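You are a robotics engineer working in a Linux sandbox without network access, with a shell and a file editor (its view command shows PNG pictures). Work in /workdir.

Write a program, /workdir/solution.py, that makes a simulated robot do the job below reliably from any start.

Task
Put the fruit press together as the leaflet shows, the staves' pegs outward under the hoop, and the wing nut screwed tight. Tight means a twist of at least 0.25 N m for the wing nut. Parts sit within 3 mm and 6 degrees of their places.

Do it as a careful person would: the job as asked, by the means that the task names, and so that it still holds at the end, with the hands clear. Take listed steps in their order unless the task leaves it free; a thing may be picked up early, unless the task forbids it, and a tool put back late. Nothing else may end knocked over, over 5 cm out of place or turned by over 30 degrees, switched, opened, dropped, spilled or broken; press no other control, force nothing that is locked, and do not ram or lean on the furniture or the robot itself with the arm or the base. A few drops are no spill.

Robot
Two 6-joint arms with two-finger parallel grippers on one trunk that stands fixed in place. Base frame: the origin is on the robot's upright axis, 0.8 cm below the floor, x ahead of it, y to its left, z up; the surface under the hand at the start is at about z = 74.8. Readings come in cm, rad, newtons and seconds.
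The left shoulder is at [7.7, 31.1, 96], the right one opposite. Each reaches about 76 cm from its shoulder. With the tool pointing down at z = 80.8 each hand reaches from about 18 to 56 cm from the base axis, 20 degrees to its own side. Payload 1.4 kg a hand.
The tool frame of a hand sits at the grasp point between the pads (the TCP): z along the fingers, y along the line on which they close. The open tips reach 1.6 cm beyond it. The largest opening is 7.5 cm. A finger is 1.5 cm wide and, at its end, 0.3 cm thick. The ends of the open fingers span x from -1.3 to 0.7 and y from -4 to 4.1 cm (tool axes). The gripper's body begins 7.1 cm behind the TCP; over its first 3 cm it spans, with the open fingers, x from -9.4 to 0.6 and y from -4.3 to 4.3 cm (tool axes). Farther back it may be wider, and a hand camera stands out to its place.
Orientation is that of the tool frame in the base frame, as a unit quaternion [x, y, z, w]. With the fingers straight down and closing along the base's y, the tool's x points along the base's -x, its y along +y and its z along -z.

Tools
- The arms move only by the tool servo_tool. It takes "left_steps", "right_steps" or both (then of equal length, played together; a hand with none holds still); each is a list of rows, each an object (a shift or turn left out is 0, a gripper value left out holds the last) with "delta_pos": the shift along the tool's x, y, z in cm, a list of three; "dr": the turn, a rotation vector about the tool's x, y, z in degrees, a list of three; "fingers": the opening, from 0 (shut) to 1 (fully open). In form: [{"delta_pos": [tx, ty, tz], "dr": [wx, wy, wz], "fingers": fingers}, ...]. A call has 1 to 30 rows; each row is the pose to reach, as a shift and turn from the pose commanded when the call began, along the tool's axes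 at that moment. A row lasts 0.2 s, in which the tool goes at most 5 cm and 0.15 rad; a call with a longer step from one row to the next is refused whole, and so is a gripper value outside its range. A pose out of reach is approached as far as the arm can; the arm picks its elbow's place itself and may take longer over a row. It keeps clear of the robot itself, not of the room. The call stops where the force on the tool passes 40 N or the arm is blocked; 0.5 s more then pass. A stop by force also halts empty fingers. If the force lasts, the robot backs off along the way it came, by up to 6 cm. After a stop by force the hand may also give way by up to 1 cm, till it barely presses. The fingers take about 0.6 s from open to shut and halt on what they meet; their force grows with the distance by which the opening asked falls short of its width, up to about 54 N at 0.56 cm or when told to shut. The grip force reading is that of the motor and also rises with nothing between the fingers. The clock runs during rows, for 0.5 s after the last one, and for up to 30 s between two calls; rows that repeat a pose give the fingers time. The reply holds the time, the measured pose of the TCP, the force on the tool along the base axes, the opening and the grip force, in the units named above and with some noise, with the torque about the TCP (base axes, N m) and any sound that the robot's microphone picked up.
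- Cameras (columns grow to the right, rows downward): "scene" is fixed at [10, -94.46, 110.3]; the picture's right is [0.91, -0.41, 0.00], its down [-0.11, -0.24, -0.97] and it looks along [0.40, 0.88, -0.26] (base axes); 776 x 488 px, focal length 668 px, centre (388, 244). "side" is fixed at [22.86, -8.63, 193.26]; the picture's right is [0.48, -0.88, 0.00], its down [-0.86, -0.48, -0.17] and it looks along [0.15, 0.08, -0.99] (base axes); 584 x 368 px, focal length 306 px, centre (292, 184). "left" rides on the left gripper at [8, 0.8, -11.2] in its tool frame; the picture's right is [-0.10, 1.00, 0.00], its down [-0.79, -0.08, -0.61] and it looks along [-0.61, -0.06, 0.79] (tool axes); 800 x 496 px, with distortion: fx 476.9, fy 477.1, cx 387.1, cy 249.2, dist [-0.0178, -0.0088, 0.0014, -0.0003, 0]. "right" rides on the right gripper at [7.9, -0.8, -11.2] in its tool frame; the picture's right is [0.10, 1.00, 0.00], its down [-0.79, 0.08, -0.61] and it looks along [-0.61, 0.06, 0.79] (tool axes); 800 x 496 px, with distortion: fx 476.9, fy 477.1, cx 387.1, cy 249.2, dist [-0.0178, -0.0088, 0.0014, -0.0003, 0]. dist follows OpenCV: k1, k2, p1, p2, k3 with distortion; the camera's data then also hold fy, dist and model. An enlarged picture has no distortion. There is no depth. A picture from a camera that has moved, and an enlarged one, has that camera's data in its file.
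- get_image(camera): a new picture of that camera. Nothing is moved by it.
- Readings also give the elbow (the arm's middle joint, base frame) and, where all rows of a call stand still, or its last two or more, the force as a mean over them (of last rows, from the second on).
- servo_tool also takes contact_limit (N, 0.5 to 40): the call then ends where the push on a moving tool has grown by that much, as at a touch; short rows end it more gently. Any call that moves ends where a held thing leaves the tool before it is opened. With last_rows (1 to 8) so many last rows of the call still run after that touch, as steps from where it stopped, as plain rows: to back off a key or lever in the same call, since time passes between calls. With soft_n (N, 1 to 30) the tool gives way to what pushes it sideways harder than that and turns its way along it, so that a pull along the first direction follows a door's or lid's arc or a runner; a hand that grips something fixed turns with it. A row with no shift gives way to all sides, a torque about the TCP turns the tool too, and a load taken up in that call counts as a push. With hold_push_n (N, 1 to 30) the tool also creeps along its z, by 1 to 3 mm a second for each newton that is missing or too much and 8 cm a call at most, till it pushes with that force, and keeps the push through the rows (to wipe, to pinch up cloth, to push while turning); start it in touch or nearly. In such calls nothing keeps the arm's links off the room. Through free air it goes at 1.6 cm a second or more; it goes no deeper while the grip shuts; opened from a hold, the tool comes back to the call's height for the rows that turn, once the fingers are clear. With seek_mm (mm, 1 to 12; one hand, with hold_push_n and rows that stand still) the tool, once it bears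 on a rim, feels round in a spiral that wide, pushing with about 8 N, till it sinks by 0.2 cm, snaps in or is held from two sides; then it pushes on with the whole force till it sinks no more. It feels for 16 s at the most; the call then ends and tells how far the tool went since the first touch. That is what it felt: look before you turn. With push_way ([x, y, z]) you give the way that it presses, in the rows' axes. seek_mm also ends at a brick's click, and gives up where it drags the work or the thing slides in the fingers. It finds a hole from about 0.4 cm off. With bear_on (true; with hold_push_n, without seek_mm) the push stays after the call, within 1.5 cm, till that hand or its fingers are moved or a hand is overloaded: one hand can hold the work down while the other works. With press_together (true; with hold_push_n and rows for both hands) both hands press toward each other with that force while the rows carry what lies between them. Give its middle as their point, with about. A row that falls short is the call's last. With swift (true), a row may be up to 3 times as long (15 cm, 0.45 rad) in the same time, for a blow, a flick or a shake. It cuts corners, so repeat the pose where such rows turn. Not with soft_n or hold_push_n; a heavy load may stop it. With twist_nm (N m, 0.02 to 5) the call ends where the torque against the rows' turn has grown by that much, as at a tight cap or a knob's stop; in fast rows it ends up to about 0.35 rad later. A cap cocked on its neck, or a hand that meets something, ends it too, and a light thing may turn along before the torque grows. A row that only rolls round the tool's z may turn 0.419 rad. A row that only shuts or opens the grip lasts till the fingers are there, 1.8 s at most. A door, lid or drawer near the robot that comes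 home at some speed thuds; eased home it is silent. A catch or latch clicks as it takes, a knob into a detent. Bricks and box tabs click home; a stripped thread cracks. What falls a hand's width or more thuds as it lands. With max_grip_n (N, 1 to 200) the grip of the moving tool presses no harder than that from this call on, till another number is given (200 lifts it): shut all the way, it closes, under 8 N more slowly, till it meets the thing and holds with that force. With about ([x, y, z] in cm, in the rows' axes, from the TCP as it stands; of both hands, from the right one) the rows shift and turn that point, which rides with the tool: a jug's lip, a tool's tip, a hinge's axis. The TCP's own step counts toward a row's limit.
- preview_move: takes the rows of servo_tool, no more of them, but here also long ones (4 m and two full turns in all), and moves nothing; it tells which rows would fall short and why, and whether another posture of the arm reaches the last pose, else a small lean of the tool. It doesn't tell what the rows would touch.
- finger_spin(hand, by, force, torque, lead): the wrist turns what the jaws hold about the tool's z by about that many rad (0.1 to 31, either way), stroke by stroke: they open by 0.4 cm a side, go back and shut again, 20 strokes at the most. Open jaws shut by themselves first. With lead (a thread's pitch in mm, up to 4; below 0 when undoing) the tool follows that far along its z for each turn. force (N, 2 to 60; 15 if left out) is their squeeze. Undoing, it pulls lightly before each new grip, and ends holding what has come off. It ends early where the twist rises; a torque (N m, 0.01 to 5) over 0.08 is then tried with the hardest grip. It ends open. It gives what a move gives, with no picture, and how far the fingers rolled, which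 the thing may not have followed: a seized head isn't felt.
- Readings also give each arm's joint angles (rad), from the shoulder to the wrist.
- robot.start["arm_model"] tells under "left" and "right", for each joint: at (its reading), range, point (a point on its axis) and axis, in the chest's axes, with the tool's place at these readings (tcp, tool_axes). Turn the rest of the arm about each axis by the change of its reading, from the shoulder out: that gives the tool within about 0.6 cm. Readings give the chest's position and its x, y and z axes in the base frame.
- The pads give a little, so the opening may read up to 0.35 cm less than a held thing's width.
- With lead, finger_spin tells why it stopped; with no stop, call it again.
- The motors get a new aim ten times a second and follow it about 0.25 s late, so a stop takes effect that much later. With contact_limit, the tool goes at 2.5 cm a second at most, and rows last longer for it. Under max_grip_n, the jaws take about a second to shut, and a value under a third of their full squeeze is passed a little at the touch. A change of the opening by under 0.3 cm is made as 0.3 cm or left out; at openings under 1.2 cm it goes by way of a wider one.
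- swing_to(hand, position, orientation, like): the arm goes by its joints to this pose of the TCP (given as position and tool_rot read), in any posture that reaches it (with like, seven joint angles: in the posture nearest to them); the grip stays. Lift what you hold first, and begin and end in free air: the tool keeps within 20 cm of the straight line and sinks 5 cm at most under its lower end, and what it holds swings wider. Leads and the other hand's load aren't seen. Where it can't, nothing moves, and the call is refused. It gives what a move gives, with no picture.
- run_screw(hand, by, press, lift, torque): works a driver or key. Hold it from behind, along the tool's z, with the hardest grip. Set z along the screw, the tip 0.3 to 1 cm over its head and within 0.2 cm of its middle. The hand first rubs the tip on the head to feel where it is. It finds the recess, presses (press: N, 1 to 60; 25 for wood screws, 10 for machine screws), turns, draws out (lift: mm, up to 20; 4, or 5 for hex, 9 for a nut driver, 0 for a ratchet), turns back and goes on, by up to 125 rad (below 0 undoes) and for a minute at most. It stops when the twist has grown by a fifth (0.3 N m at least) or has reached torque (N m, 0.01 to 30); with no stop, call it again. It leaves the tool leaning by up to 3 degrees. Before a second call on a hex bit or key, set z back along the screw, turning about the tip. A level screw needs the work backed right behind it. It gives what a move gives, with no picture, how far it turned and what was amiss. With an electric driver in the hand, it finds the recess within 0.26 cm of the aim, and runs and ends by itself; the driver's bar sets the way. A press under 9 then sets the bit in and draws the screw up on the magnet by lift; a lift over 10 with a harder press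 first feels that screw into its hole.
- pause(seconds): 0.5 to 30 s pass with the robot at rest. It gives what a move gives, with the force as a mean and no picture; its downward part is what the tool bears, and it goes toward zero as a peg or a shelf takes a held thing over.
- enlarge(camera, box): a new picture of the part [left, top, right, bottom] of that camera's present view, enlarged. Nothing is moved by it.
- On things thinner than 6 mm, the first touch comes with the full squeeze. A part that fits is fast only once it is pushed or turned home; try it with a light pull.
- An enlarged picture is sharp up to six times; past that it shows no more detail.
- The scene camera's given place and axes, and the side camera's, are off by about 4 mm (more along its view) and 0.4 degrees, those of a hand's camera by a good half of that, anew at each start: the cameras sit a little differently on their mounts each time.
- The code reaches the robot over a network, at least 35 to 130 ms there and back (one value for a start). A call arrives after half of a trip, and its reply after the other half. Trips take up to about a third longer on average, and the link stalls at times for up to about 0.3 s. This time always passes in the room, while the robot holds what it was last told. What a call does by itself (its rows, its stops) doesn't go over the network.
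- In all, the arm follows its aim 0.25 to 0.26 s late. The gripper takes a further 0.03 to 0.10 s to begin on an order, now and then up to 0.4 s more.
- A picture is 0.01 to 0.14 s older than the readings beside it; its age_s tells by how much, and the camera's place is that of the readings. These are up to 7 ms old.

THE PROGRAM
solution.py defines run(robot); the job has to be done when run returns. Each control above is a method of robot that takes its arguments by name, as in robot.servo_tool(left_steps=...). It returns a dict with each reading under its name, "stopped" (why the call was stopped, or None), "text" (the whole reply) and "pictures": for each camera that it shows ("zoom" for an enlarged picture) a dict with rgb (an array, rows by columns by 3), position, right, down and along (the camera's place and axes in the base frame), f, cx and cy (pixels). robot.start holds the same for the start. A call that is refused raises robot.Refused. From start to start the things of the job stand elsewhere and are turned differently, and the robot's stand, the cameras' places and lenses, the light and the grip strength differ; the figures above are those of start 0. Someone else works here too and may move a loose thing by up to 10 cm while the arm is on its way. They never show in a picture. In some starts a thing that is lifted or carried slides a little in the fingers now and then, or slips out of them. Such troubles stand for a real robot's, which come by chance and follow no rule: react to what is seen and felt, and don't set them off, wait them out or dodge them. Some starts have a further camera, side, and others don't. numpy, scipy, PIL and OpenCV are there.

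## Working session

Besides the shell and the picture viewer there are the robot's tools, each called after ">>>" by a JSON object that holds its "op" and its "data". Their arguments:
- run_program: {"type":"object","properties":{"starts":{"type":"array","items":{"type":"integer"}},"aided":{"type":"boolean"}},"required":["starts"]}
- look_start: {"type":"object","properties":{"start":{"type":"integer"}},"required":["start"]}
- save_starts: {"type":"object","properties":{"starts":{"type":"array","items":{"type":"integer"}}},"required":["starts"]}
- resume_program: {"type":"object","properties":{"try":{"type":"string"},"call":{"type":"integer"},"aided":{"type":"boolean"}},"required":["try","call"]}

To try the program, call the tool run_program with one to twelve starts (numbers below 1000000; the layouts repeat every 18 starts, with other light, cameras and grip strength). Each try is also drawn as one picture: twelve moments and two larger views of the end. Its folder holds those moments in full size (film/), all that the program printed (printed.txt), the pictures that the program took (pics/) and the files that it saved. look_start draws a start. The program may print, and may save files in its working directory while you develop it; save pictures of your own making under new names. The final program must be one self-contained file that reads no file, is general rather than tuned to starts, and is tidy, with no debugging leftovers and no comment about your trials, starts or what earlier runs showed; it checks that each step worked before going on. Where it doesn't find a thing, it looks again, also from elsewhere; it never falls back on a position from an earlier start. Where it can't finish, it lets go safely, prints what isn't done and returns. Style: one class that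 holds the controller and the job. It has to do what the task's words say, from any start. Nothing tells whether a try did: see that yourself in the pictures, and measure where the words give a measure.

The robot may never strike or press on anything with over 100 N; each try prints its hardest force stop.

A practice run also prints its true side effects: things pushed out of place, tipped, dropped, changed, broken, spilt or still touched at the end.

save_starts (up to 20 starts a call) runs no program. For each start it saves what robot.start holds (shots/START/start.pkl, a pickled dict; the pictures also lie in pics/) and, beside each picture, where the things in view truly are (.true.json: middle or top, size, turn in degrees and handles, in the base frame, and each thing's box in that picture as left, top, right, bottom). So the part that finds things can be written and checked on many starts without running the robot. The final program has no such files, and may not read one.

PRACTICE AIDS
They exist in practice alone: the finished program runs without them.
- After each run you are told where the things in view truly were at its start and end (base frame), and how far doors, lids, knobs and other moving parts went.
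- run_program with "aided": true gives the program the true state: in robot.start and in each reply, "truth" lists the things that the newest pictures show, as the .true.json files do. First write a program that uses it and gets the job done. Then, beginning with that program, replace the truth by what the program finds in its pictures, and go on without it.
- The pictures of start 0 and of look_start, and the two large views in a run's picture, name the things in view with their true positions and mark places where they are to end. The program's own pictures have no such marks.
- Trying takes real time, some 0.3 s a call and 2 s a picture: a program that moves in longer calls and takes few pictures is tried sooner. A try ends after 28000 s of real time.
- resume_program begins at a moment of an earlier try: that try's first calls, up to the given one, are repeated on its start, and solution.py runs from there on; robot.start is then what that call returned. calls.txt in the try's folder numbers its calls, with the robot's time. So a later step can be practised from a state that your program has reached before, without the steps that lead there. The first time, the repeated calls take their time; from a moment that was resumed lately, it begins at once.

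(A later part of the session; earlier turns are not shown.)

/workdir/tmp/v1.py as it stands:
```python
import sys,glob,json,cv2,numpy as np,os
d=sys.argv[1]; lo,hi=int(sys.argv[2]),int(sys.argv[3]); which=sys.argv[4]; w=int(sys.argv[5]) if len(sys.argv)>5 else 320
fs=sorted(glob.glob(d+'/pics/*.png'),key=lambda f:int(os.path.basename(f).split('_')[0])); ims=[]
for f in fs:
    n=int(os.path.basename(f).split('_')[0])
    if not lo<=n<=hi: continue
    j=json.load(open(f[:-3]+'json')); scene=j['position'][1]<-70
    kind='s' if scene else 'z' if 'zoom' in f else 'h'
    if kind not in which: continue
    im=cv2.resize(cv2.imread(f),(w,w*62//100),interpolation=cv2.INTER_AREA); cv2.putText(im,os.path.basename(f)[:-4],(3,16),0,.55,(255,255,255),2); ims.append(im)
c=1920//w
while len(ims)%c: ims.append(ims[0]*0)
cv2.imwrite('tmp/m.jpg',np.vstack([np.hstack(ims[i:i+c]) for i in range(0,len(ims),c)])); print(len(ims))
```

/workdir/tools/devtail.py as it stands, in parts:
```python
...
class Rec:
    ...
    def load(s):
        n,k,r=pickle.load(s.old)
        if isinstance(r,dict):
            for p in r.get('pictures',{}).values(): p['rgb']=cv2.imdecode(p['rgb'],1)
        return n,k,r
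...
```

View /workdir/runs/085_start342/film.png

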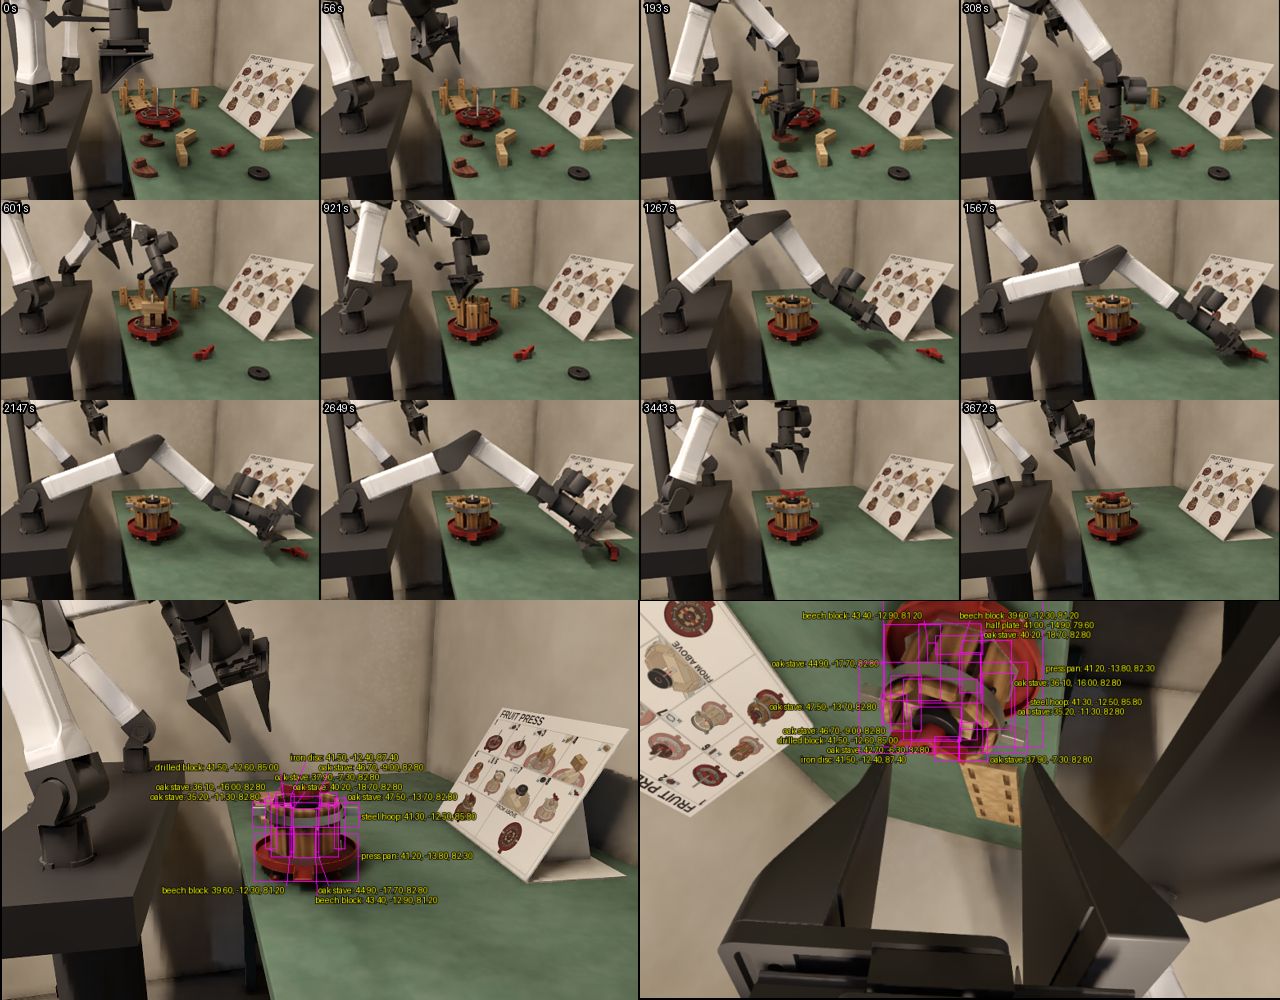

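```bash
cd /workdir && awk '{print $1,$2,$4}' runs/085_start342/calls.txt | sed -n '735,900p' | awk '{printf "%s:%s:%s ", $1,int($2),substr($3,1,2)}'; echo; ls runs/085_start342/pics | grep png | sort -n | sed -n '255,330p' | tr '\n' ' '; cat runs/085_start342/pics/$(ls runs/085_start342/pics | grep json | sort -n | sed -n 300p) | head -c 600; cat tools/devtail.py
```

```text
735:1166:se 736:1168:se 737:1168:ge 738:1172:se 739:1172:ge 740:1175:se 741:1175:ge 742:1176:en 743:1176:en 744:1177:se 745:1179:se 746:1182:se 747:1184:se 748:1185:se 749:1187:se 750:1189:se 751:1189:ge 752:1189:en 753:1189:en 754:1192:se 755:1192:ge 756:1195:se 757:1196:se 758:1198:se 759:1198:ge 760:1198:en 761:1198:en 762:1200:se 763:1201:se 764:1203:se 765:1203:ge 766:1203:en 767:1203:en 768:1204:se 769:1206:se 770:1208:se 771:1208:ge 772:1208:en 773:1208:en 774:1211:se 775:1211:ge 776:1214:se 777:1215:se 778:1217:se 779:1217:ge 780:1219:se 781:1220:sw 782:1223:se 783:1223:ge 784:1227:se 785:1227:ge 786:1230:se 787:1230:ge 788:1230:en 789:1230:en 790:1241:se 791:1244:se 792:1244:ge 793:1245:se 794:1250:se 795:1257:se 796:1260:se 797:1267:se 798:1268:se 799:1270:se 800:1272:se 801:1272:ge 802:1276:se 803:1276:ge 804:1279:se 805:1279:ge 806:1280:en 807:1280:en 808:1289:se 809:1291:se 810:1291:ge 811:1292:se 812:1297:se 813:1305:se 814:1308:se 815:1315:se 816:1315:se 817:1318:se 818:1319:se 819:1320:ge 820:1323:se 821:1323:ge 822:1327:se 823:1327:ge 824:1327:en 825:1327:en 826:1337:se 827:1338:se 828:1338:ge 829:1339:se 830:1344:se 831:1351:se 832:1355:se 833:1362:se 834:1363:se 835:1365:se 836:1367:se 837:1367:ge 838:1372:se 839:1373:se 840:1373:ge 841:1376:se 842:1376:ge 843:1376:en 844:1376:en 845:1397:se 846:1400:se 847:1400:ge 848:1403:se 849:1403:ge 850:1407:se 851:1407:ge 852:1410:se 853:1411:ge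 854:1411:en 855:1411:en 856:1420:se 857:1423:se 858:1423:ge 859:1424:se 860:1429:se 861:1434:se 862:1436:se 863:1437:sw 864:1440:se 865:1441:se 866:1441:ge 867:1445:se 868:1445:ge 869:1448:se 870:1448:ge 871:1449:en 872:1449:en 873:1456:se 874:1456:ge 875:1457:se 876:1462:se 877:1469:se 878:1474:se 879:1477:se 880:1482:se 881:1485:se 882:1486:se 883:1486:ge 884:1490:se 885:1490:ge 886:1494:se 887:1494:ge 888:1494:en 889:1494:en 890:1502:se 891:1502:ge 892:1503:se 893:1508:se 894:1515:se 895:1519:se 896:1526:se 897:1528:se 898:1533:se 899:1535:se 900:1537:se 
703_left.png 712_left.png 714_left.png 716_left.png 717_zoom.png 718_zoom.png 721_left.png 726_left.png 728_left.png 730_left.png 731_zoom.png 732_zoom.png 740_left.png 741_zoom.png 742_zoom.png 746_left.png 747_zoom.png 748_zoom.png 751_right.png 756_right.png 757_zoom.png 758_zoom.png 762_right.png 763_zoom.png 764_zoom.png 768_right.png 769_zoom.png 770_zoom.png 773_right.png 774_zoom.png 775_zoom.png 781_right.png 782_zoom.png 783_zoom.png 785_right.png 789_right.png 791_right.png 793_right.png 794_zoom.png 795_zoom.png 803_right.png 804_zoom.png 805_zoom.png 807_right.png 811_right.png 812_zoom.png 813_zoom.png 818_right.png 819_zoom.png 820_zoom.png 824_right.png 825_zoom.png 826_zoom.png 828_right.png 832_right.png 836_right.png 838_right.png 840_right.png 841_zoom.png 842_zoom.png 845_right.png 855_right.png 857_right.png 859_right.png 860_zoom.png 861_zoom.png 864_right.png 873_right.png 875_right.png 877_right.png 878_zoom.png 879_zoom.png 883_right.png 892_right.png 895_right.png 897_right.png {"position": [21.0, 37.64, 111.26], "right": [0.9043, 0.1587, 0.3964], "down": [-0.3373, -0.3039, 0.8911], "along": [0.2619, -0.9394, -0.2212], "f": 1197.8, "cx": 389.7, "cy": 541.2, "age_s": 0.02}
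# ---------------- development hooks
import sys,os,pickle,time,copy
sys.path.insert(0,'/workdir/tools')
np.set_printoptions(precision=3,suppress=True,linewidth=200)
exec(open('/workdir/tools/devfun.py').read())
_log=open('log.txt','a'); _n=[0]; _tr=[]; _T0=time.time()
def _note(s,*a,level=1):
    line='[%d|%d|%d] '%(s.reply['t'],s.robot.n,_n[0])+' '.join(str(x) for x in a)
    print(line,file=_log,flush=True)
    if level==0 and not any(w in line for w in('torque grew','held thing left','] drag','  found','mended hoop',' shift ')): print(line[:110] if 'Traceback' not in line and 'Error' not in line else line)
def _debug(s,v):
    os.makedirs('dbg',exist_ok=True); _n[0]+=1
    cv2.imwrite('dbg/%03d.jpg'%_n[0],overlay(s,v),[cv2.IMWRITE_JPEG_QUALITY,80])
def _trace(s,arm,chunk):
    r=s.reply; h=arm.name
    with open('trace.pkl','ab') as f: pickle.dump(dict(h=h,t=r['t'],chunk=chunk,q=arm.joints,F=r.get(h+'_mean force') or r[h+'_contact_force'],M=r[h+'_moment'],w=r[h+'_width'],g=r[h+'_grasp_force'],load=arm.load.kind.name if arm.load else None),f)
Press.note=_note; Press.debug=_debug; Press.trace=_trace; Press.keep=lambda s,*a:None
class Rec:
    """records all replies so that a run can be replayed offline, or fast-forwarded on resume"""
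    def __init__(s,robot,replay=None,upto=0):
        s.r=robot; s.n=0; s.Refused=robot.Refused if robot else KeyError; s.old=open(replay,'rb') if replay else None; s.upto=upto
        s.f=open('rec.pkl','wb') if robot else None
        s.start=s.load()[2] if replay else robot.start; s.save('start',{},s.start); s.truth=s.start.get('truth')
    def load(s):
        n,k,r=pickle.load(s.old)
        if isinstance(r,dict):
            for p in r.get('pictures',{}).values(): p['rgb']=cv2.imdecode(p['rgb'],1)
        return n,k,r
    def save(s,n,k,r):
        if not s.f: return
        if isinstance(r,dict): r={**r,'pictures':{c:{**p,'rgb':cv2.imencode('.png',np.asarray(p['rgb']))[1]} for c,p in (r.get('pictures') or {}).items()}}
        pickle.dump((n,k,r),s.f); s.f.flush()
    def __getattr__(s,name):
        def f(**k):
            if time.time()-_T0>4500: raise TimeoutError('watchdog')
            if s.old and s.n<s.upto:
                n,k0,r=s.load(); assert n==name,(s.n,n,name)
            else:
                try: r=getattr(s.r,name)(**k)
                except s.Refused as e: r=str(e)
            s.n+=1; s.save(name,k,r)
            if isinstance(r,str): raise s.Refused(r)
            return r
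        return f
def run(robot):
    P=Press(Rec(robot))
    try: (experiment if 'experiment' in globals() else Press.work)(P)
    except Exception:
        import traceback; P.note(traceback.format_exc()[-500:],level=0)
    finally: P.note('END real',round(time.time()-_T0),'cpu',round(time.process_time()),level=0)
_KINDS=[PAN,PLATE,BLOCK,DRILLED,STAVE,HOOP,DISC,NUT,RACK,LEAFLET]
class _Pk(pickle.Pickler):
    def persistent_id(s,o): return next((k.name for k in _KINDS if k is o),None) if type(o) is SimpleNamespace else None
class _Up(pickle.Unpickler):
    def persistent_load(s,n): return next(k for k in _KINDS if k.name==n)
def _keep(s,name,extra=None):
    if name=='survey': return
    if name=='look': extra=[altered(v,drawing=None) for v in extra]
    os.makedirs('st',exist_ok=True)
    with open('st/%d.pkl'%s.robot.n,'wb') as f: _Pk(f).dump(({k:v for k,v in vars(s).items() if k!='robot' and not callable(v)},extra))
    s.note('CHECKPOINT',name,s.robot.n)
Press.keep=_keep
def resume(P,path):
    d,extra=_Up(open(path,'rb')).load(); vars(P).update(d); return extra
if 'RESUME' in open('/workdir/tmp/resume.txt').read():
    def run(robot):
        _,folder,n=open('/workdir/tmp/resume.txt').read().split()
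        R=Rec(robot); R.n=int(n); now=R.start
        R.start=Rec(None,'/workdir/runs/%s/rec.pkl'%folder).start if os.path.exists('/workdir/runs/%s/rec.pkl'%folder) else pickle.load(open('/workdir/shots/%s/start.pkl'%folder.split('start')[1],'rb')); R.f.seek(0); R.f.truncate(); R.save('start',{},R.start)
        P=Press(R); P.extra=resume(P,'/workdir/runs/%s/st/%s.pkl'%(folder,n))
        print('resumed',[np.subtract(now[h+'_position'],P.reply[h+'_position']).round(2) for h in('left','right')] if 'left_position' in now else 'pic')
        try: resumed(P)
        except Exception:
            import traceback; P.note(traceback.format_exc()[-500:],level=0)
        finally: P.note('END real',round(time.time()-_T0),'cpu',round(time.process_time()),level=0)
```

```bash
cd /workdir && cat src/i_plan.py; sed -n 1,86p src/j_hands.py; sed -n 20,74p src/k_job.py
```

```text
    # ------------------------------------------------------------ planning a carry

    def reach_costs(self, arm, sites, grips):
        """For each site (a part's last poses on its way there) and grip, how awkward that is."""
        low = np.einsum("sj,gjc->sgc", sites[:, -1, 2], grips.tools @ HAND_CORNERS.T).min(2)
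        slant = 1 + sites[:, -1, 2] @ grips.tools[:, :, 2].T
        liked = 0.36 if grips is PAN.grips else 0
        costs = grips.costs + 4 * np.abs(slant - liked)
        costs[(low <= 0) | (slant >= 1.05)] = np.inf
        for frames in (inverse(arm.base.pose) @ sites).swapaxes(0, 1):
            site, grip = np.nonzero(np.isfinite(costs))
            joints = backward(arm.chain, frames[site] @ grips.tools[grip]) - arm.offsets.local
            room = slack(arm.chain, joints)
            strain = 7 * np.maximum(0.18 - room, 0) + joints ** 2 @ (0.17, 0, 0, 0, 0, 0.05)
            costs[site, grip] += np.where(room > 0.05, strain, np.inf)
        return costs

    def openings(self, arm, thing, site, tools, gap, obstacles):
        """For grips of a part at a site, the jaws' best opening and the room that it leaves."""
        part = SimpleNamespace(kind=thing.kind, pose=site[-1])
        empty = np.array([drawn_back(site[-1] @ tools, distance) for distance in (0, 1.5, HOVER)])
        empty, laden = (self.postures(arm, frames).reshape(-1, 6)
                        for frames in (empty, site[:, None] @ tools))
        carrying = self.clearance(arm, laden, gap - 0.2, obstacles).reshape(-1, len(tools)).min(0)
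        gaps = np.minimum(gap + np.array([0.7, 1.3, 2.4]), FULL_GAP)
        rooms = np.array([self.clearance(arm, empty, opening, obstacles + [part])
                          .reshape(-1, len(tools)).min(0) for opening in gaps])
        best = (rooms + 0.03 * gaps[:, None]).argmax(0)
        return gaps[best], np.minimum(rooms.max(0), carrying)

    def crowding(self, arm, thing, site, reachable, obstacles):
        """For the grips that are in reach at a site, the cost of what stands in their way."""
        grips, costs = thing.kind.grips, np.zeros(len(reachable))
        for gap in set(grips.gaps[reachable]):
            chosen = reachable & (grips.gaps == gap)
            room = self.openings(arm, thing, site, grips.tools[chosen], gap, obstacles)[1]
            costs[chosen] = np.where(room > 0.1, 4 * np.maximum(0.9 - room, 0) ** 2, np.inf)
        return costs

    def free_sites(self, thing, keep_off=(), rests=None):
        """Sites on the table where a part can be put down for a while, the roomiest first."""
        kind, sites = thing.kind, []
        cells = 3 * np.argwhere(self.table[::3, ::3, None] > 1 + kind.size)
        spots = (CORNER + CELL * cells) * (1, 1, 0)
        room = self.table[cell_of(spots)[:2]]
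        for other in [*self.scenery(thing, *self.arms), *keep_off]:
            for height in (0.5, 3):
                points = apply(inverse(other.pose), spots + height * UP)
                room = np.minimum(room, distance_to(other.kind.blocks, points))
        near, far = np.sort([length(spots - self.foot(arm)) for arm in self.arms], 0)
        aside = np.maximum(np.abs(spots[:, 1] - self.middle[1]) - 38, 0)
        handy, shared = 20 - 0.15 * np.abs(near - 33) - 0.3 * aside, 70 - 0.6 * far
        for k, rest in enumerate(rests or (kind.rests[:1] if upright(thing) else kind.rests)):
            spare = room - length(apply(rest, kind.outline)[:, :2]).max()
            for liking, count in ((handy, 5 if k else 15), (shared, 2 if k else 5)):
                worth = (np.minimum(spare, 6) + liking) * (spare > 1.5) * (near < 50 + kind.size)
                for _ in range(count):
                    if worth.any():
                        spot = spots[worth.argmax()]
                        worth *= np.interp(length(spots - spot), (5.9, 6, 40), (0, 0.88, 1))
                        sites += [over(pose(spot) @ turn(angle) @ rest) for angle in circle(12)]
        return sites

    def plan(self, thing, goals, stops, *left_out):
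        """The first carry of the cheapest way to one of the goals, perhaps by some stops."""
        if not goals:
            return SimpleNamespace(cost=np.inf)
        grips = thing.kind.grips
        starts = [over(thing.pose @ twin) for twin in thing.kind.twins]
        obstacles = self.scenery(thing, *left_out, *self.arms)
        sites = np.array(starts + goals + stops)
        costs = np.stack([self.reach_costs(arm, sites, grips) for arm in self.arms], 1)
        for hand, arm in enumerate(self.arms):
            far = length(np.array(goals)[:, -1, :3, 3] - self.foot(arm))
            if np.ptp(far) < 13:
                costs[len(starts):len(starts + goals), hand] += 0.5 * (far.max() - far)[:, None]
        costs += 2 * thing.fumbled * self.chance.random(costs.shape[1:])
        checked = set()
        while len(checked) < 160:
            total, steps = cheapest_chain(costs.reshape(len(sites), -1), len(starts), len(goals))
            steps = [(site, *divmod(choice, len(grips.gaps))) for site, choice in steps]
            unchecked = {step[:2] for step in steps} - checked
            if not unchecked:
                break
            for site, hand in unchecked:
                extra = self.crowding(self.arms[hand], thing, sites[site],
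                                      np.isfinite(costs[site, hand]), obstacles)
                extra[np.isfinite(extra)] *= site < len(starts + goals)
                costs[site, hand] += extra
            checked |= unchecked
        if unchecked or not steps:
            return SimpleNamespace(cost=np.inf)
        (start, hand, grip), (end, _, _) = steps[:2]
        text = [(self.arms[h].name[0], sites[s][-1][:2, 3].round(0).tolist(), round(np.arccos(-(sites[s][-1] @ grips.tools[g])[2, 2].clip(-1, 1)) / DEG), float(grips.gaps[g])) for s, h, g in steps]  # DEV
        return SimpleNamespace(arm=self.arms[hand], thing=thing, twin=thing.kind.twins[start],
                               text=text,  # DEV
                               grip=grips.tools[grip], gap=grips.gaps[grip], site=sites[end],
                               goal=end - len(starts) if len(steps) == 2 else None, cost=total)

    def best_carry(self, things, goals):
        """The carry that best gets one of some parts toward one of the goals."""
        carries = [self.plan(thing, goals, []) for thing in things]
        for thing in things:
            if min(carry.cost for carry in carries) > 2.5 * CARRY_COST:
                carries.append(self.plan(thing, goals, self.free_sites(thing)))
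        carry = min(carries, key=lambda carry: carry.cost)
        if np.isinf(carry.cost):
            return None
        self.note("plan", carry.thing.kind.name, round(carry.cost, 1), carry.text)  # DEV
        return carry
    # ------------------------------------------------------------ handling

    def opening(self, arm, thing, grip, gap):
        return self.openings(arm, thing, over(thing.pose), grip[None], gap,
                             self.scenery(thing, *self.arms))[0][0]

    def settle(self, arm, tool, point, tolerance, tries=5):
        """Corrects the arm until a point (tool axes) is where it would be with this tool pose."""
        for _ in range(tries):
            miss = apply(arm.pose, point) - apply(tool, point)
            self.note("   settle", miss.round(2), round(apart(arm.pose, tool)[1] / DEG, 1), level=2)  # DEV
            if length(miss * (1, 1, 0.6)) < tolerance and apart(arm.pose, tool)[1] < 0.03:
                return True
            if not self.follow(arm, self.line(arm, tool), pace=0.5):
                break
        return False

    def watch(self, arm, thing, spread, helpers=False):
        """Looks at a part that may have moved by about so much. Tells whether it was seen.

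        With the other cameras as helpers, it also notices parts in the pan that have been knocked.
        """
        about = PAD if thing is arm.load else None
        self.loosen(thing, spread, about)
        riders = [part for part in self.laden(PAN).riders if helpers and part is not thing]
        for part in riders:
            if part.kind is STAVE and thing.kind is HOOP:
                self.loosen(part, LEAN, apply(part.local, -4.5 * UP))
        names = [self.other(arm).name, "scene"] * helpers
        views = [self.picture(arm.name)]
        views += filter(None, [self.close_up(name, thing.pose[:3, 3], 24) for name in names])
        found, weights = np.zeros((2, len(riders) + 1))
        for view in views:
            self.observe(view, thing)
            for k, fit in enumerate(part.fit for part in riders + [thing]):
                if fit:
                    found[k] += fit.weight * fit.support
                    weights[k] += fit.weight
        *supports, support = found / (weights + 1e-3)
        self.note("  watch", thing.kind.name, round(support, 2), round(weights[-1], 2), level=2)  # DEV
        if support < SURE:
            support = max(support, self.refit(thing, views, 4 * np.array(spread), about, support))
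        if support < FOUND:
            return False
        for part, support, weight in zip(riders, supports, weights):
            if support < FOUND and weight > 0.35:
                part.lost = self.refit(part, views, KNOCK, None, SURE) < 0.35
        if thing.kind is STAVE and thing is not arm.load:
            self.check_peg(thing, views)
        return True

    def refit(self, thing, views, spread, about, support):
        """Tries whether a thing fits better if it stands a bit otherwise. Gives that support."""
        shifts = np.diag(spread) if about is None else lever(thing.local[:3, 3] - about) * spread
        shifts = thing.slopes[:, thing.slot] @ shifts
        self.prepare(views, thing)
        best = try_around(thing.kind, thing.pose, views, shifts)
        self.note("  refit", thing.kind.name, round(support, 2), round(best.support, 2), (difference(best.pose, thing.pose) * [1, 1, 1, 57, 57, 57]).round(1), level=1)  # DEV
        if best.support > max(FOUND, support + 0.05):
            self.attach(thing, thing.parent, best.pose, 0.25 * spread)
            for view in views:
                self.observe(view, thing)
        return best.support

    def close_on(self, carry, **options):
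        """Shuts the jaws about a part. Gives the tool's aim, or None if it didn't get there."""
        arm, thing = carry.arm, carry.thing
        thing.local, thing.fumbled = thing.local @ carry.twin, thing.fumbled + 1
        self.refresh()
        hover = self.postures(arm, drawn_back(thing.pose @ carry.grip, HOVER))
        if not self.draw_near(arm, hover, min(carry.gap + 1, FULL_GAP)):
            return None
        expected = thing.pose
        if not self.watch(arm, thing, SHIFT) and thing.fumbled < 3:
            thing.lost = True
            return None
        if np.dot(apart(thing.pose, expected), (1, 1.5)) > 1.7:
            return None
        tool = thing.pose @ carry.grip
        self.follow(arm, self.line(arm, drawn_back(tool, 3.2), tool), pace=0.3,
                    gap=self.opening(arm, thing, carry.grip, carry.gap))
        self.settle(arm, tool, PAD, 0.15, 3)
        self.set_gap(arm, 0, **options)
        self.note("  gripped", arm.gap, carry.gap, self.reply[arm.name + "_grasp_force"], level=2)  # DEV
        return tool

        if seat.kind is NUT:
            site[0] = site[0] @ turn(-FIRST_STROKE)
        return site

    def deliver(self, parts, goals):
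        """Does the next carry of one of some parts. Gives it, if the part now hangs over a goal."""
        if self.find_lost():
            return None
        carry = self.best_carry(parts, goals)
        if not carry:
            self.free_up(parts[self.chance.integers(len(parts))], goals)
        elif self.fetch(carry):
            if carry.goal is not None:
                return carry
            self.put_down(carry)
        return None

    def clear_away(self, thing, frames):
        """Does the next carry that gets a part well away from some places."""
        zones = [SimpleNamespace(pose=frame, kind=altered(PAN, blocks=[column(15, both(20))]))
                 for frame in frames]
        carry = self.deliver([thing], self.free_sites(thing, zones) or self.free_sites(thing))
        if carry:
            self.put_down(carry)

    def stand_up(self, thing):
        """Sets a fallen part down aslant, so that it tips upright. Tells whether a hand can."""
        if upright(thing) or not thing.kind.leanings:
            return False
        carry = self.best_carry([thing], self.free_sites(thing, rests=thing.kind.leanings))
        if carry and self.fetch(carry):
            self.put_down(carry)
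            thing.lost = True
        return bool(carry)

    def free_up(self, thing, goals):
        """For a part that can't be taken as it stands: clears a neighbour away, or moves it."""
        if thing.kind is PLATE and self.hemmed_in(self.pan.pose):
            self.draw_pan_near()
            return
        if self.stand_up(thing):
            return
        for other in self.known():
            near = apart(other.pose, np.array([thing.pose, self.pan.pose]))[0].min() < 25
            if near and other is not thing and other.kind.mass and other.parent is None:
                other.lost = True
                helps = self.best_carry([thing], goals)
                other.lost = False
                if helps and self.best_carry([other], self.free_sites(other)):
                    self.clear_away(other, [thing.pose, self.pan.pose])
                    return
        far = length(thing.pose[:3, 3] - self.foot(self.nearer_arm(thing.pose))) > 46
        if not (far and self.tow(thing)):
            self.nudge(thing)
```

```bash
cd /workdir && sed -n 132,377p src/j_hands.py; python3 tmp/v1.py runs/085_start342 791 842 hs 384
```

```text
    def fetch(self, carry):
        """Picks a part up and brings it over its site. Tells whether it is there, in the hand."""
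        arm, thing = carry.arm, carry.thing
        if not self.take(carry):
            return False
        before = thing.local  # DEV
        self.follow(arm, self.line(arm, raised(arm.pose, self.lift_for(thing))), pace=0.4, rest=0)
        arrived = False
        for _ in range(4):
            if not self.holding(arm, carry):
                return False
            self.watch(arm, thing, SLIDE)
            self.note("  in hand", (difference(thing.local, before) * [1, 1, 1, 57, 57, 57]).round(2))  # DEV
            if arrived:
                break
            arrived = self.approach(arm, self.postures(arm, carry.site[0] @ inverse(thing.local)))
        if self.pan.unseen:
            self.watch(arm, thing, SLIDE / 2, helpers=True)
        if self.pan.unseen > 1:
            self.find_lost()
        elif arrived:
            return True
        self.put_aside(arm)
        return False

    def lift_for(self, thing):
        """How far a part has to rise before it is free to travel."""
        x, y, z = (inverse(self.pan.pose) @ thing.pose)[:3, 3]
        return max(HOVER, SPINDLE_TOP + 3.5 - z) if np.hypot(x, y) < 1 else HOVER

    def in_the_way(self, thing, moves):
        """The things that a thing would come close to if it slid through these moves."""
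        def close(other):
            points = moved(inverse(moves @ thing.pose)[:, None] @ other.pose, other.kind.outline)
            return distance_to(thing.kind.blocks, points).min() < (1.5 if other.kind.mass else 0.5)

        return [other for other in self.known()
                if other is not thing and other.parent is None and close(other)]

    def can_slide(self, thing, moves):
        """Tells whether a part on the table has a free way and stays well on the table."""
        inside_edge = self.table[cell_of((moves[-1] @ thing.pose)[:3, 3])[:2]]
        return inside_edge > 6 and not self.in_the_way(thing, moves[1:])

    def finger_path(self, arm, thing, push):
        """The postures that lead the shut fingers' tip along a push, or None."""
        away = unit((thing.pose[:3, 3] - self.foot(arm)) * (1, 1, 0))
        tips = [push.tips[0] + 5 * UP - 2 * away, *push.tips, push.tips[-1] + 5 * UP - 2 * away]
        hands = [turn(heading(away) + swerve) @ turn(np.pi - slant, Y) @ raised(turn(roll), -1.5)
                 for swerve in (-0.3, 0, 0.3) for slant in np.arange(0, 1.3, 0.1)
                 for roll in circle(12)]
        paths = self.postures(arm, np.array([[pose(tip) @ hand for tip in tips] for hand in hands]))
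        options, others = [], self.scenery(thing, *self.arms)
        for path in paths[slack(arm.chain, paths).min(1) > 0.04]:
            before, after = (self.clearance(arm, path, 0, [altered(thing, pose=frame)])
                             for frame in (thing.pose, push.moves[-1] @ thing.pose))
            if min(before[:2].min(), self.clearance(arm, path, 0, others).min()) > 0.4:
                height = (self.tools(arm, path[2]) @ HAND_CORNERS[2:].T)[2].min()
                options.append((before[2] + after[-3] + 0.05 * height, path))
        return max(options, key=lambda option: option[0])[1] if options else None

    def poke(self, arm, thing, push, path):
        """Does a push along a path of postures. Tells whether the part was there for it."""
        expected = thing.pose
        if not self.draw_near(arm, path[0], 1.5):
            return False
        thing.lost = not self.watch(arm, thing, SHIFT, thing.parent is self.pan)
        if thing.lost or apart(thing.pose, expected)[0] > 0.5:
            return False
        self.set_gap(arm, 0.1)
        for part, force in ((path[1:3], 0), (path[2:-2], 1), (path[-2:], 0)):
            arm.force = force * push.force
            done = self.follow(arm, part, pace=0.2, free=False, contact_limit=22)
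            self.note("  poked", (arm.pose - self.tools(arm, part[-1]))[:3, 3].round(2), self.reply[arm.name + "_contact_force"])  # DEV
            if not done or apart(arm.pose, self.tools(arm, part[-1]))[0] > 2:
                arm.force = np.zeros(3)
                self.follow(arm, self.line(arm, raised(arm.pose, HOVER)), pace=0.3, free=False)
                break
        return True

    def tow(self, thing):
        """Pinches the near end of a part that no proper grip reaches, and draws it nearer."""
        arm = self.nearer_arm(thing.pose)
        toward = unit((self.foot(arm) - thing.pose[:3, 3]) * (1, 1, 0))
        stand_in = altered(thing, kind=altered(thing.kind, grips=end_grips(thing, toward),
                                               twins=thing.kind.twins[:1]))
        for distance, swerve in itertools.product((11, 7, 4), (0, -0.4, 0.4, -0.8, 0.8)):
            moves = sliding(distance * rot(swerve * UP) @ toward)
            carry = self.plan(stand_in, [moves[1::2] @ thing.pose], [], thing)
            if np.isfinite(carry.cost) and self.can_slide(thing, moves):
                break
        else:
            return False
        self.note("tow", thing.kind.name, round(carry.cost, 1), carry.text, level=0)  # DEV
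        arm = carry.arm
        if self.close_on(altered(carry, thing=thing), max_grip_n=18) is not None:
            path = self.line(arm, raised(moves[-1] @ arm.pose, 0.1))
            self.follow(arm, path, pace=0.25, free=False)
            self.attach(thing, None, moves[-1] @ thing.pose, SHIFT)
            self.set_gap(arm, FULL_GAP, max_grip_n=200)
            self.follow(arm, self.line(arm, raised(arm.pose, HOVER)), pace=0.35)
            self.step_back(arm, thing)
        return True

    def step_back(self, arm, thing):
        """Leaves a part that has been pushed about, so that it can be looked for."""
        self.go_to_best(arm, *self.viewpoints(arm, thing.pose[:3, 3], (33, 39)), gap=FULL_GAP)
        thing.lost = True

    def nudge(self, thing):
        """Pushes a part that no hand can grip, so that it comes to lie better."""
        arm, expected = self.nearer_arm(thing.pose), thing.pose
        away = unit((expected[:3, 3] - self.foot(arm)) * (1, 1, 0))
        pushes = [*pulls(thing, -away)]
        if not (among(thing.kind, (DISC, PLATE)) and upright(thing)):
            pushes += swivels(thing)

        def awkwardness(push):
            frame = pose(2 * away) @ push.moves[-1] @ expected
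            sites = np.array([over(frame @ twin) for twin in thing.kind.twins])
            return (min(self.reach_costs(arm, sites, thing.kind.grips).min(), 9)
                    + 0.15 * abs(length(frame[:3, 3] - self.foot(arm)) - 41)
                    + 0.6 * length(push.force) + max(thing.fumbled - 3, 0) * self.chance.random())

        thing.fumbled += 1
        for push in sorted(pushes, key=awkwardness):
            path = self.finger_path(arm, thing, push) if self.can_slide(thing, push.moves) else None
            if path is not None:
                break
        else:
            raise Stuck(f"no hand can get the {thing.kind.name} to its place")
        self.note("nudge", thing.kind.name, difference(push.moves[-1] @ expected, expected).round(1), path[2].round(2), level=0)  # DEV
        if self.poke(arm, thing, push, path):
            self.attach(thing, None, push.moves[-1] @ thing.pose, SHIFT)
            self.step_back(arm, thing)

    def put_down(self, carry):
        arm, goal = carry.arm, carry.site[-1]
        self.bring(arm, np.array([raised(goal, 0.8)]), pace=0.35, rest=0)
        self.bring(arm, np.array([raised(goal, -0.3)]), pace=0.15, free=False)
        self.release(carry, None)

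    def put_aside(self, arm):
        """Puts what a hand holds on a free spot of the table, at worst as it hangs in the jaws."""
        thing = arm.load
        self.note("PUT ASIDE", thing.kind.name, level=0)  # DEV
        grips = SimpleNamespace(tools=inverse(thing.local)[None], costs=np.zeros(1))
        lowest = max(apply(thing.local, thing.kind.outline)[:, 2].max(), 2)
        obstacles = self.scenery(thing, *self.arms)
        for rests in (None, [raised(FLIPS[0] @ thing.local, lowest)]):
            sites = np.reshape(self.free_sites(thing, rests=rests), (-1, 3, 4, 4))
            costs = self.reach_costs(arm, sites, grips)[:, 0]
            for site in sites[np.argsort(costs)[:np.isfinite(costs).sum()]]:
                room = self.openings(arm, thing, site, grips.tools, arm.gap, obstacles)[1]
                if room > 0 and self.approach(arm, self.postures(arm, site[0] @ grips.tools[0])):
                    thing.fumbled += 1
                    self.put_down(
                        SimpleNamespace(arm=arm, thing=thing, site=site, gap=arm.gap + 0.1))
                    return
        raise Stuck(f"there is no free way for the {thing.kind.name}")

    def nearest(self, thing, seat):
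        """The pose of a part in a seat, the way round in which it now is."""
        frames = self.pan.pose @ seat.local @ thing.kind.twins
        return frames[apart(frames, thing.pose)[1].argmin()]

    def offset(self, thing, seat):
        """The step from a seat to a part, in the pan's axes."""
        return difference(*(inverse(self.pan.pose) @ [thing.pose, self.nearest(thing, seat)]))

    def press_home(self, arm, seat):
        """Pushes the held part down from the mouth of its seat. Tells how far it is short."""
        for push in (0, 3, 6):
            arm.force = -push * UP
            self.bring(arm, raised(self.nearest(arm.load, seat), -0.35)[None], pace=0.2, free=False)
            self.note("  down", push, (self.offset(arm.load, seat) * [1, 1, 1, 57, 57, 57]).round(2), self.reply[arm.name + "_contact_force"])  # DEV
            short = self.offset(arm.load, seat)[2]
            if short < 0.2:
                break
        arm.force = np.zeros(3)
        return short

    def worst_lean(self):
        """The largest angle by which a stave leans."""
        return max(length((stave.pose - self.pan.pose)[:3, 2]) for stave in self.of_kind(STAVE))

    def centre(self, arm, seat):
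        """Sets a held part straight in the middle of a loose seat.

        The hoop is eased off the pegs for a moment if it pins a stave aslant.
        """
        part = arm.load
        for _ in range(4):
            self.watch(arm, part, SLIDE / 2, helpers=True)
            self.note("  centre", (self.offset(part, seat) * [1, 1, 1, 57, 57, 57]).round(2), self.reply[arm.name + "_contact_force"])  # DEV
            step = difference(self.nearest(part, seat), part.pose)
            beyond = 0.3 * step[:3] * (1, 1, 0) * (part.kind is HOOP)
            tool = pose(beyond) @ self.nearest(part, seat) @ inverse(part.local)
            if length(step[:2]) < 0.11 and abs(step[5]) < 2 * DEG:
                if part.kind is not HOOP or self.worst_lean() < 1.6 * DEG:
                    break
                self.note("  centre lift", round(self.worst_lean() / DEG, 1), level=0)  # DEV
                self.bring(arm, raised(part.pose, 0.5)[None], pace=0.3)
            self.settle(arm, tool, PAD, 0.08, 3)
            self.loosen(arm.play, 2 * PLAY)

    def straighten(self, part, seat):
        """Grips a part that is a little off in its seat and centres it. Tells if a hand can."""
        carry = self.plan(part, [over(self.nearest(part, seat))], [])
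        if np.isfinite(carry.cost) and self.take(carry):
            self.centre(carry.arm, seat)
            self.release(carry, self.pan)
        return np.isfinite(carry.cost)

    def insert(self, carry, seat):
        """Lowers the held part into its seat, anew where it lands on a rim. Tells if it is in."""
        arm, thing = carry.arm, carry.thing
        aim = seat.berth

        def at(height):
            return self.pan.pose @ pose(aim + height * UP) @ seat.local

        site = self.site_of(seat, self.pan.pose)
        self.bring(arm, np.array([site[1], at(seat.depth + 0.6)]), pace=0.3)
        for attempt in range(10):
            if not self.holding(arm, carry):
                return False
            self.watch(arm, thing, SLIDE / 2, helpers=True)
            if attempt:
                self.bring(arm, np.array([at(seat.depth + 0.9)]), pace=0.3)
            tip = apply(thing.local, -UP * thing.kind.rests[0][2, 3])
            self.settle(arm, at(seat.depth + 0.4) @ inverse(thing.local), tip, 0.08, 4)
            hover = self.offset(thing, seat)  # DEV
            self.bring(arm, np.array([at(seat.depth - 0.9)]), pace=0.12, free=False)
            miss = self.offset(thing, seat)[:3]
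            self.note("  try", attempt, "aim", aim[:2].round(2), "hover", hover[:3].round(2), "->", (self.offset(thing, seat) * [1, 1, 1, 57, 57, 57]).round(2), self.reply[arm.name + "_contact_force"])  # DEV
            if miss[2] < seat.depth - 0.4 and self.press_home(arm, seat) < seat.drop:
                if among(seat.kind, (BLOCK, HOOP)):
                    self.centre(arm, seat)
                return True
            aim = (0.4 * (aim - miss) + 0.015 * attempt * self.chance.normal(size=3)) * (1, 1, 0)
            aim += seat.berth
        self.bring(arm, site[1::-1], pace=0.3)
        if self.holding(arm, carry):
            self.put_aside(arm)
        return False
20
```

View /workdir/tmp/m.jpg

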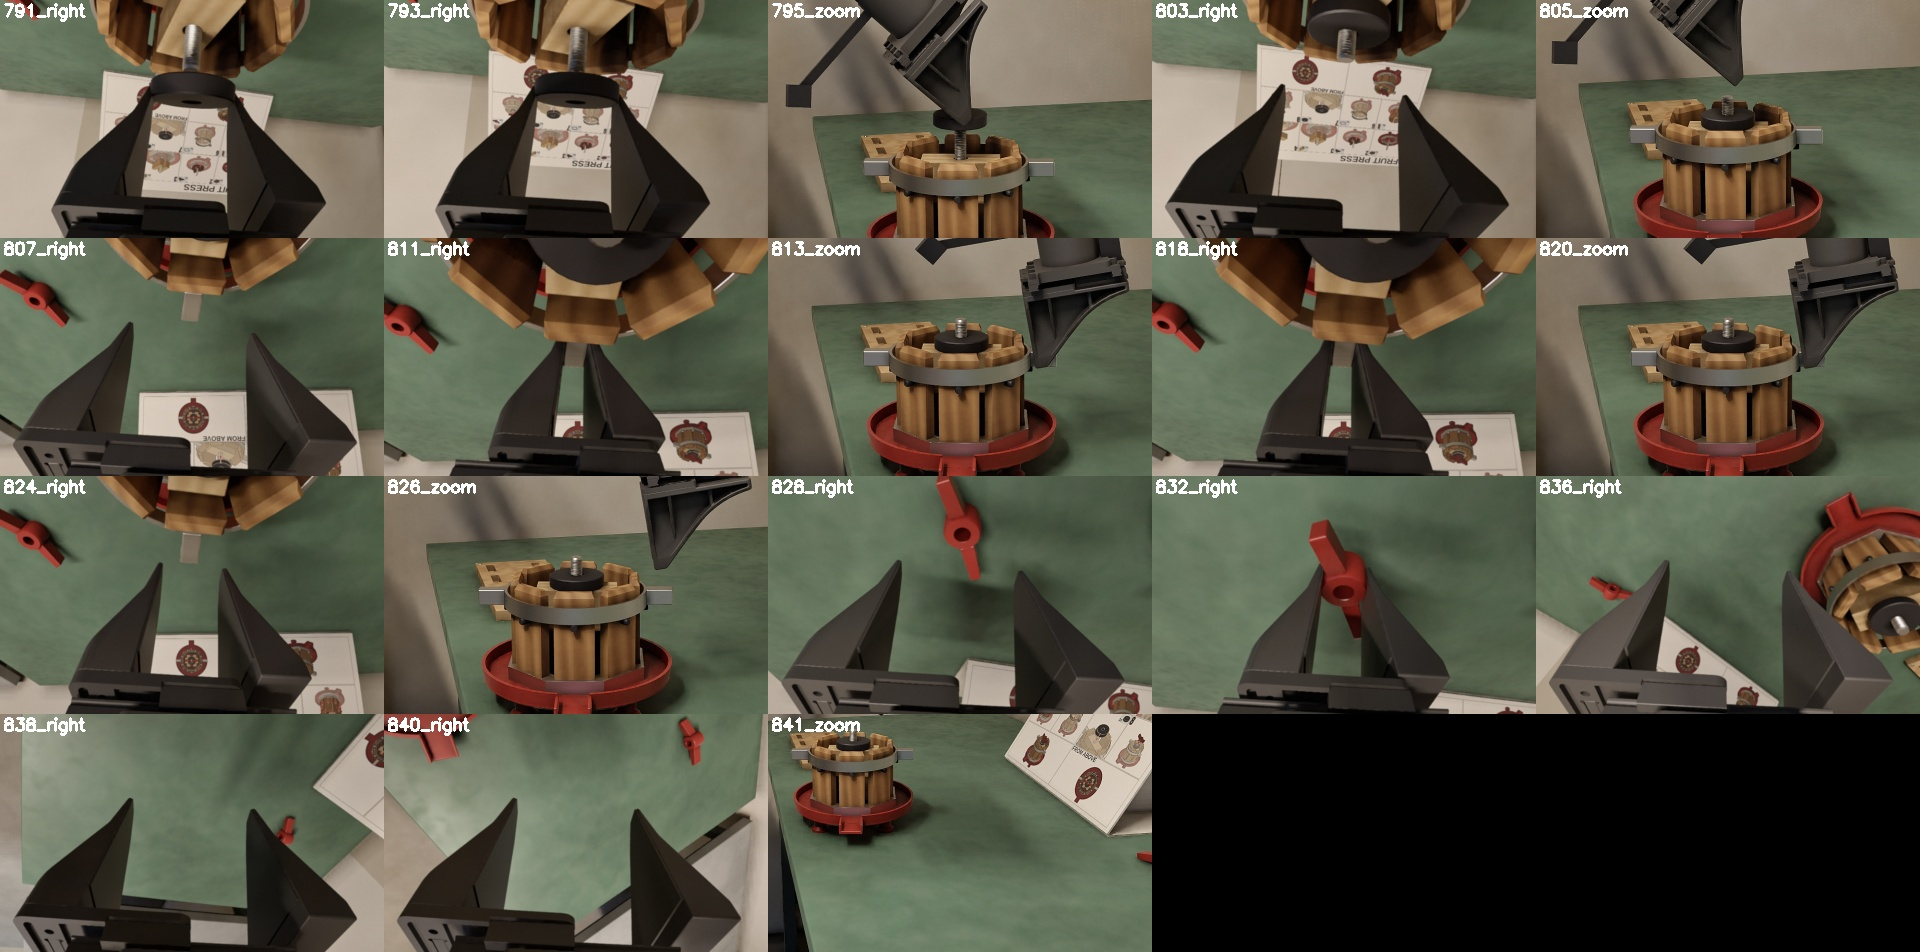

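```bash
cd /workdir && cat > tmp/v2.py <<'E'
import glob,json,cv2,numpy as np,os
d='runs/085_start342'
fs=sorted(glob.glob(d+'/pics/*.png'),key=lambda f:int(os.path.basename(f).split('_')[0])); ims=[]
for f in fs:
    n=int(os.path.basename(f).split('_')[0])
    if not 836<=n<=1760: continue
    j=json.load(open(f[:-3]+'json'))
    if j['position'][1]>-70: continue
    w=240
    im=cv2.resize(cv2.imread(f),(w,w*62//100),interpolation=cv2.INTER_AREA); cv2.putText(im,str(n),(3,16),0,.55,(255,255,255),2); ims.append(im)
c=8
while len(ims)%c: ims.append(ims[0]*0)
cv2.imwrite('tmp/m.jpg',np.vstack([np.hstack(ims[i:i+c]) for i in range(0,len(ims),c)])); print(len(ims))
E
python3 tmp/v2.py; grep -n "def pulls" -B2 -A60 src/e_arm.py src/c_parts.py | cut -d- -f3- | head -120; grep -n "def end_grips" -A25 src/*.py | cut -d- -f3-
```

```text
56


src/e_arm.py:299:def pulls(thing, toward):
    """Pushes of a fingertip that draw a part along: inside the hoop, or on a top too low to tip."""
    outline, heights = apply(thing.pose, thing.kind.outline), np.arange(0, 11, 0.1)
    for distance, swerve, aside in itertools.product((9, 6, 3), circle(16), (0, -2.6, 2.6)):
        way, touch, press = rot(swerve * UP) @ toward, apply(thing.pose, aside * X) * (1, 1, 0), 6
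        plumb = apply(inverse(thing.pose), touch + np.outer(heights, UP))
        depths = -distance_to(thing.kind.blocks, plumb)
        touch[2] = heights[depths > 0].max(initial=0)
        if thing.kind is HOOP and not aside:
            touch, press = touch + 5.2 * way + 0.55 * UP, 0
        elif depths.max() < 0.35 or ((outline - touch) @ way).max() < 1.2 * touch[2]:
            continue
        tips = [touch + 1.5 * UP, touch, *moved(sliding(distance * way), touch)]
        yield SimpleNamespace(tips=tips + [tips[-1] + 1.5 * UP], moves=sliding(distance * way),
                              force=0.4 * press * way - press * UP)


def pressing(hoop):
    """The push of a fingertip on the hoop's higher lug."""
    touch = apply(hoop.pose, 8.2 * np.sign(hoop.pose[2, 0]) * X) + 0.8 * UP
    return SimpleNamespace(tips=[touch + height * UP for height in (2.5, 0.4, -0.2, 2.5)],
                           moves=[np.eye(4)], force=-4 * UP)


def cheapest_chain(costs, starts, goals):
    """The cheapest carries, as (site, grip) for each taking and putting, with their total cost.

    costs is by site and grip; the first sites are the starts and the next ones the goals.
    """
    totals, layers, best = np.where(np.arange(len(costs)) < starts, 0, np.inf), [], (np.inf, [])
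    for _ in range(4):
        taking = totals[:, None] + costs
        putting = taking.min(0) + costs + CARRY_COST
        layers.append((taking.argmin(0), putting.argmin(1)))
        totals = putting.min(1)
        site, steps = starts + totals[starts:starts + goals].argmin(), []
        if totals[site] < best[0]:
            best = totals[site], steps
            for sources, grips in reversed(layers):
                steps[:0] = [(sources[grips[site]], grips[site]), (site, grips[site])]
                site = steps[0][0]
    return best


class Stuck(Exception):
    """The job can't go on."""


def among(thing, things):
    return any(thing is other for other in things)


src/e_arm.py:267:def end_grips(thing, toward):
    """Ways to pinch a part's top at the end that points toward the arm, unless that is a wedge."""
    frame = inverse(thing.pose) @ turn(heading(-toward))
    points = apply(inverse(frame), thing.kind.shape.points)
    ahead, aside, height = points[points[:, 2] > points[:, 2].max() - 1].T
    tools, gaps, costs = [], [], []
    slants = np.arange(0.3, 1.3, 0.02)
    for depth, slant, roll in itertools.product((1.5, 2.2, 3), slants, (0, -0.4, 0.4)):
        wide, narrow = (aside[ahead < ahead.min() + depth - less] for less in (0, 0.7))
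        pad = ahead.min() + depth - 0.7, wide.min() + np.ptp(wide) / 2, height.max() - 0.25
        tools.append(frame @ pose(pad) @ turn(np.pi - slant, Y) @ turn(roll) @ pose(-PAD))
        gaps.append(np.ptp(wide))
        costs.append(6 * abs(roll) + 3 - depth if gaps[-1] < min(np.ptp(narrow) + 1, 6) else np.inf)
    return SimpleNamespace(tools=np.array(tools), gaps=np.array(gaps), costs=np.array(costs))


def swivels(thing):
    """Pushes of a fingertip that turn a long part by one of its ends."""
    middle = thing.pose[:3, 3] * (1, 1, 0)
    outline = apply(thing.pose, thing.kind.outline) - middle
    main = np.linalg.svd(outline * (1, 1, 0))[2][0]
    for axis, angle in itertools.product((main, -main), (0.7, -0.7, 1, -1, 1.3, -1.3)):
        half, way = (outline @ axis).max(), np.cross(UP, axis) * np.sign(angle)
        end, pivot = outline[outline @ axis > half - 1.6], pose(middle - 0.5 * half * axis)
        touch = middle + (half - 0.9) * axis + ((end @ way).min() - 0.2) * way
        touch[2] = max(0.8 * end[:, 2].mean(), 0.55)
```

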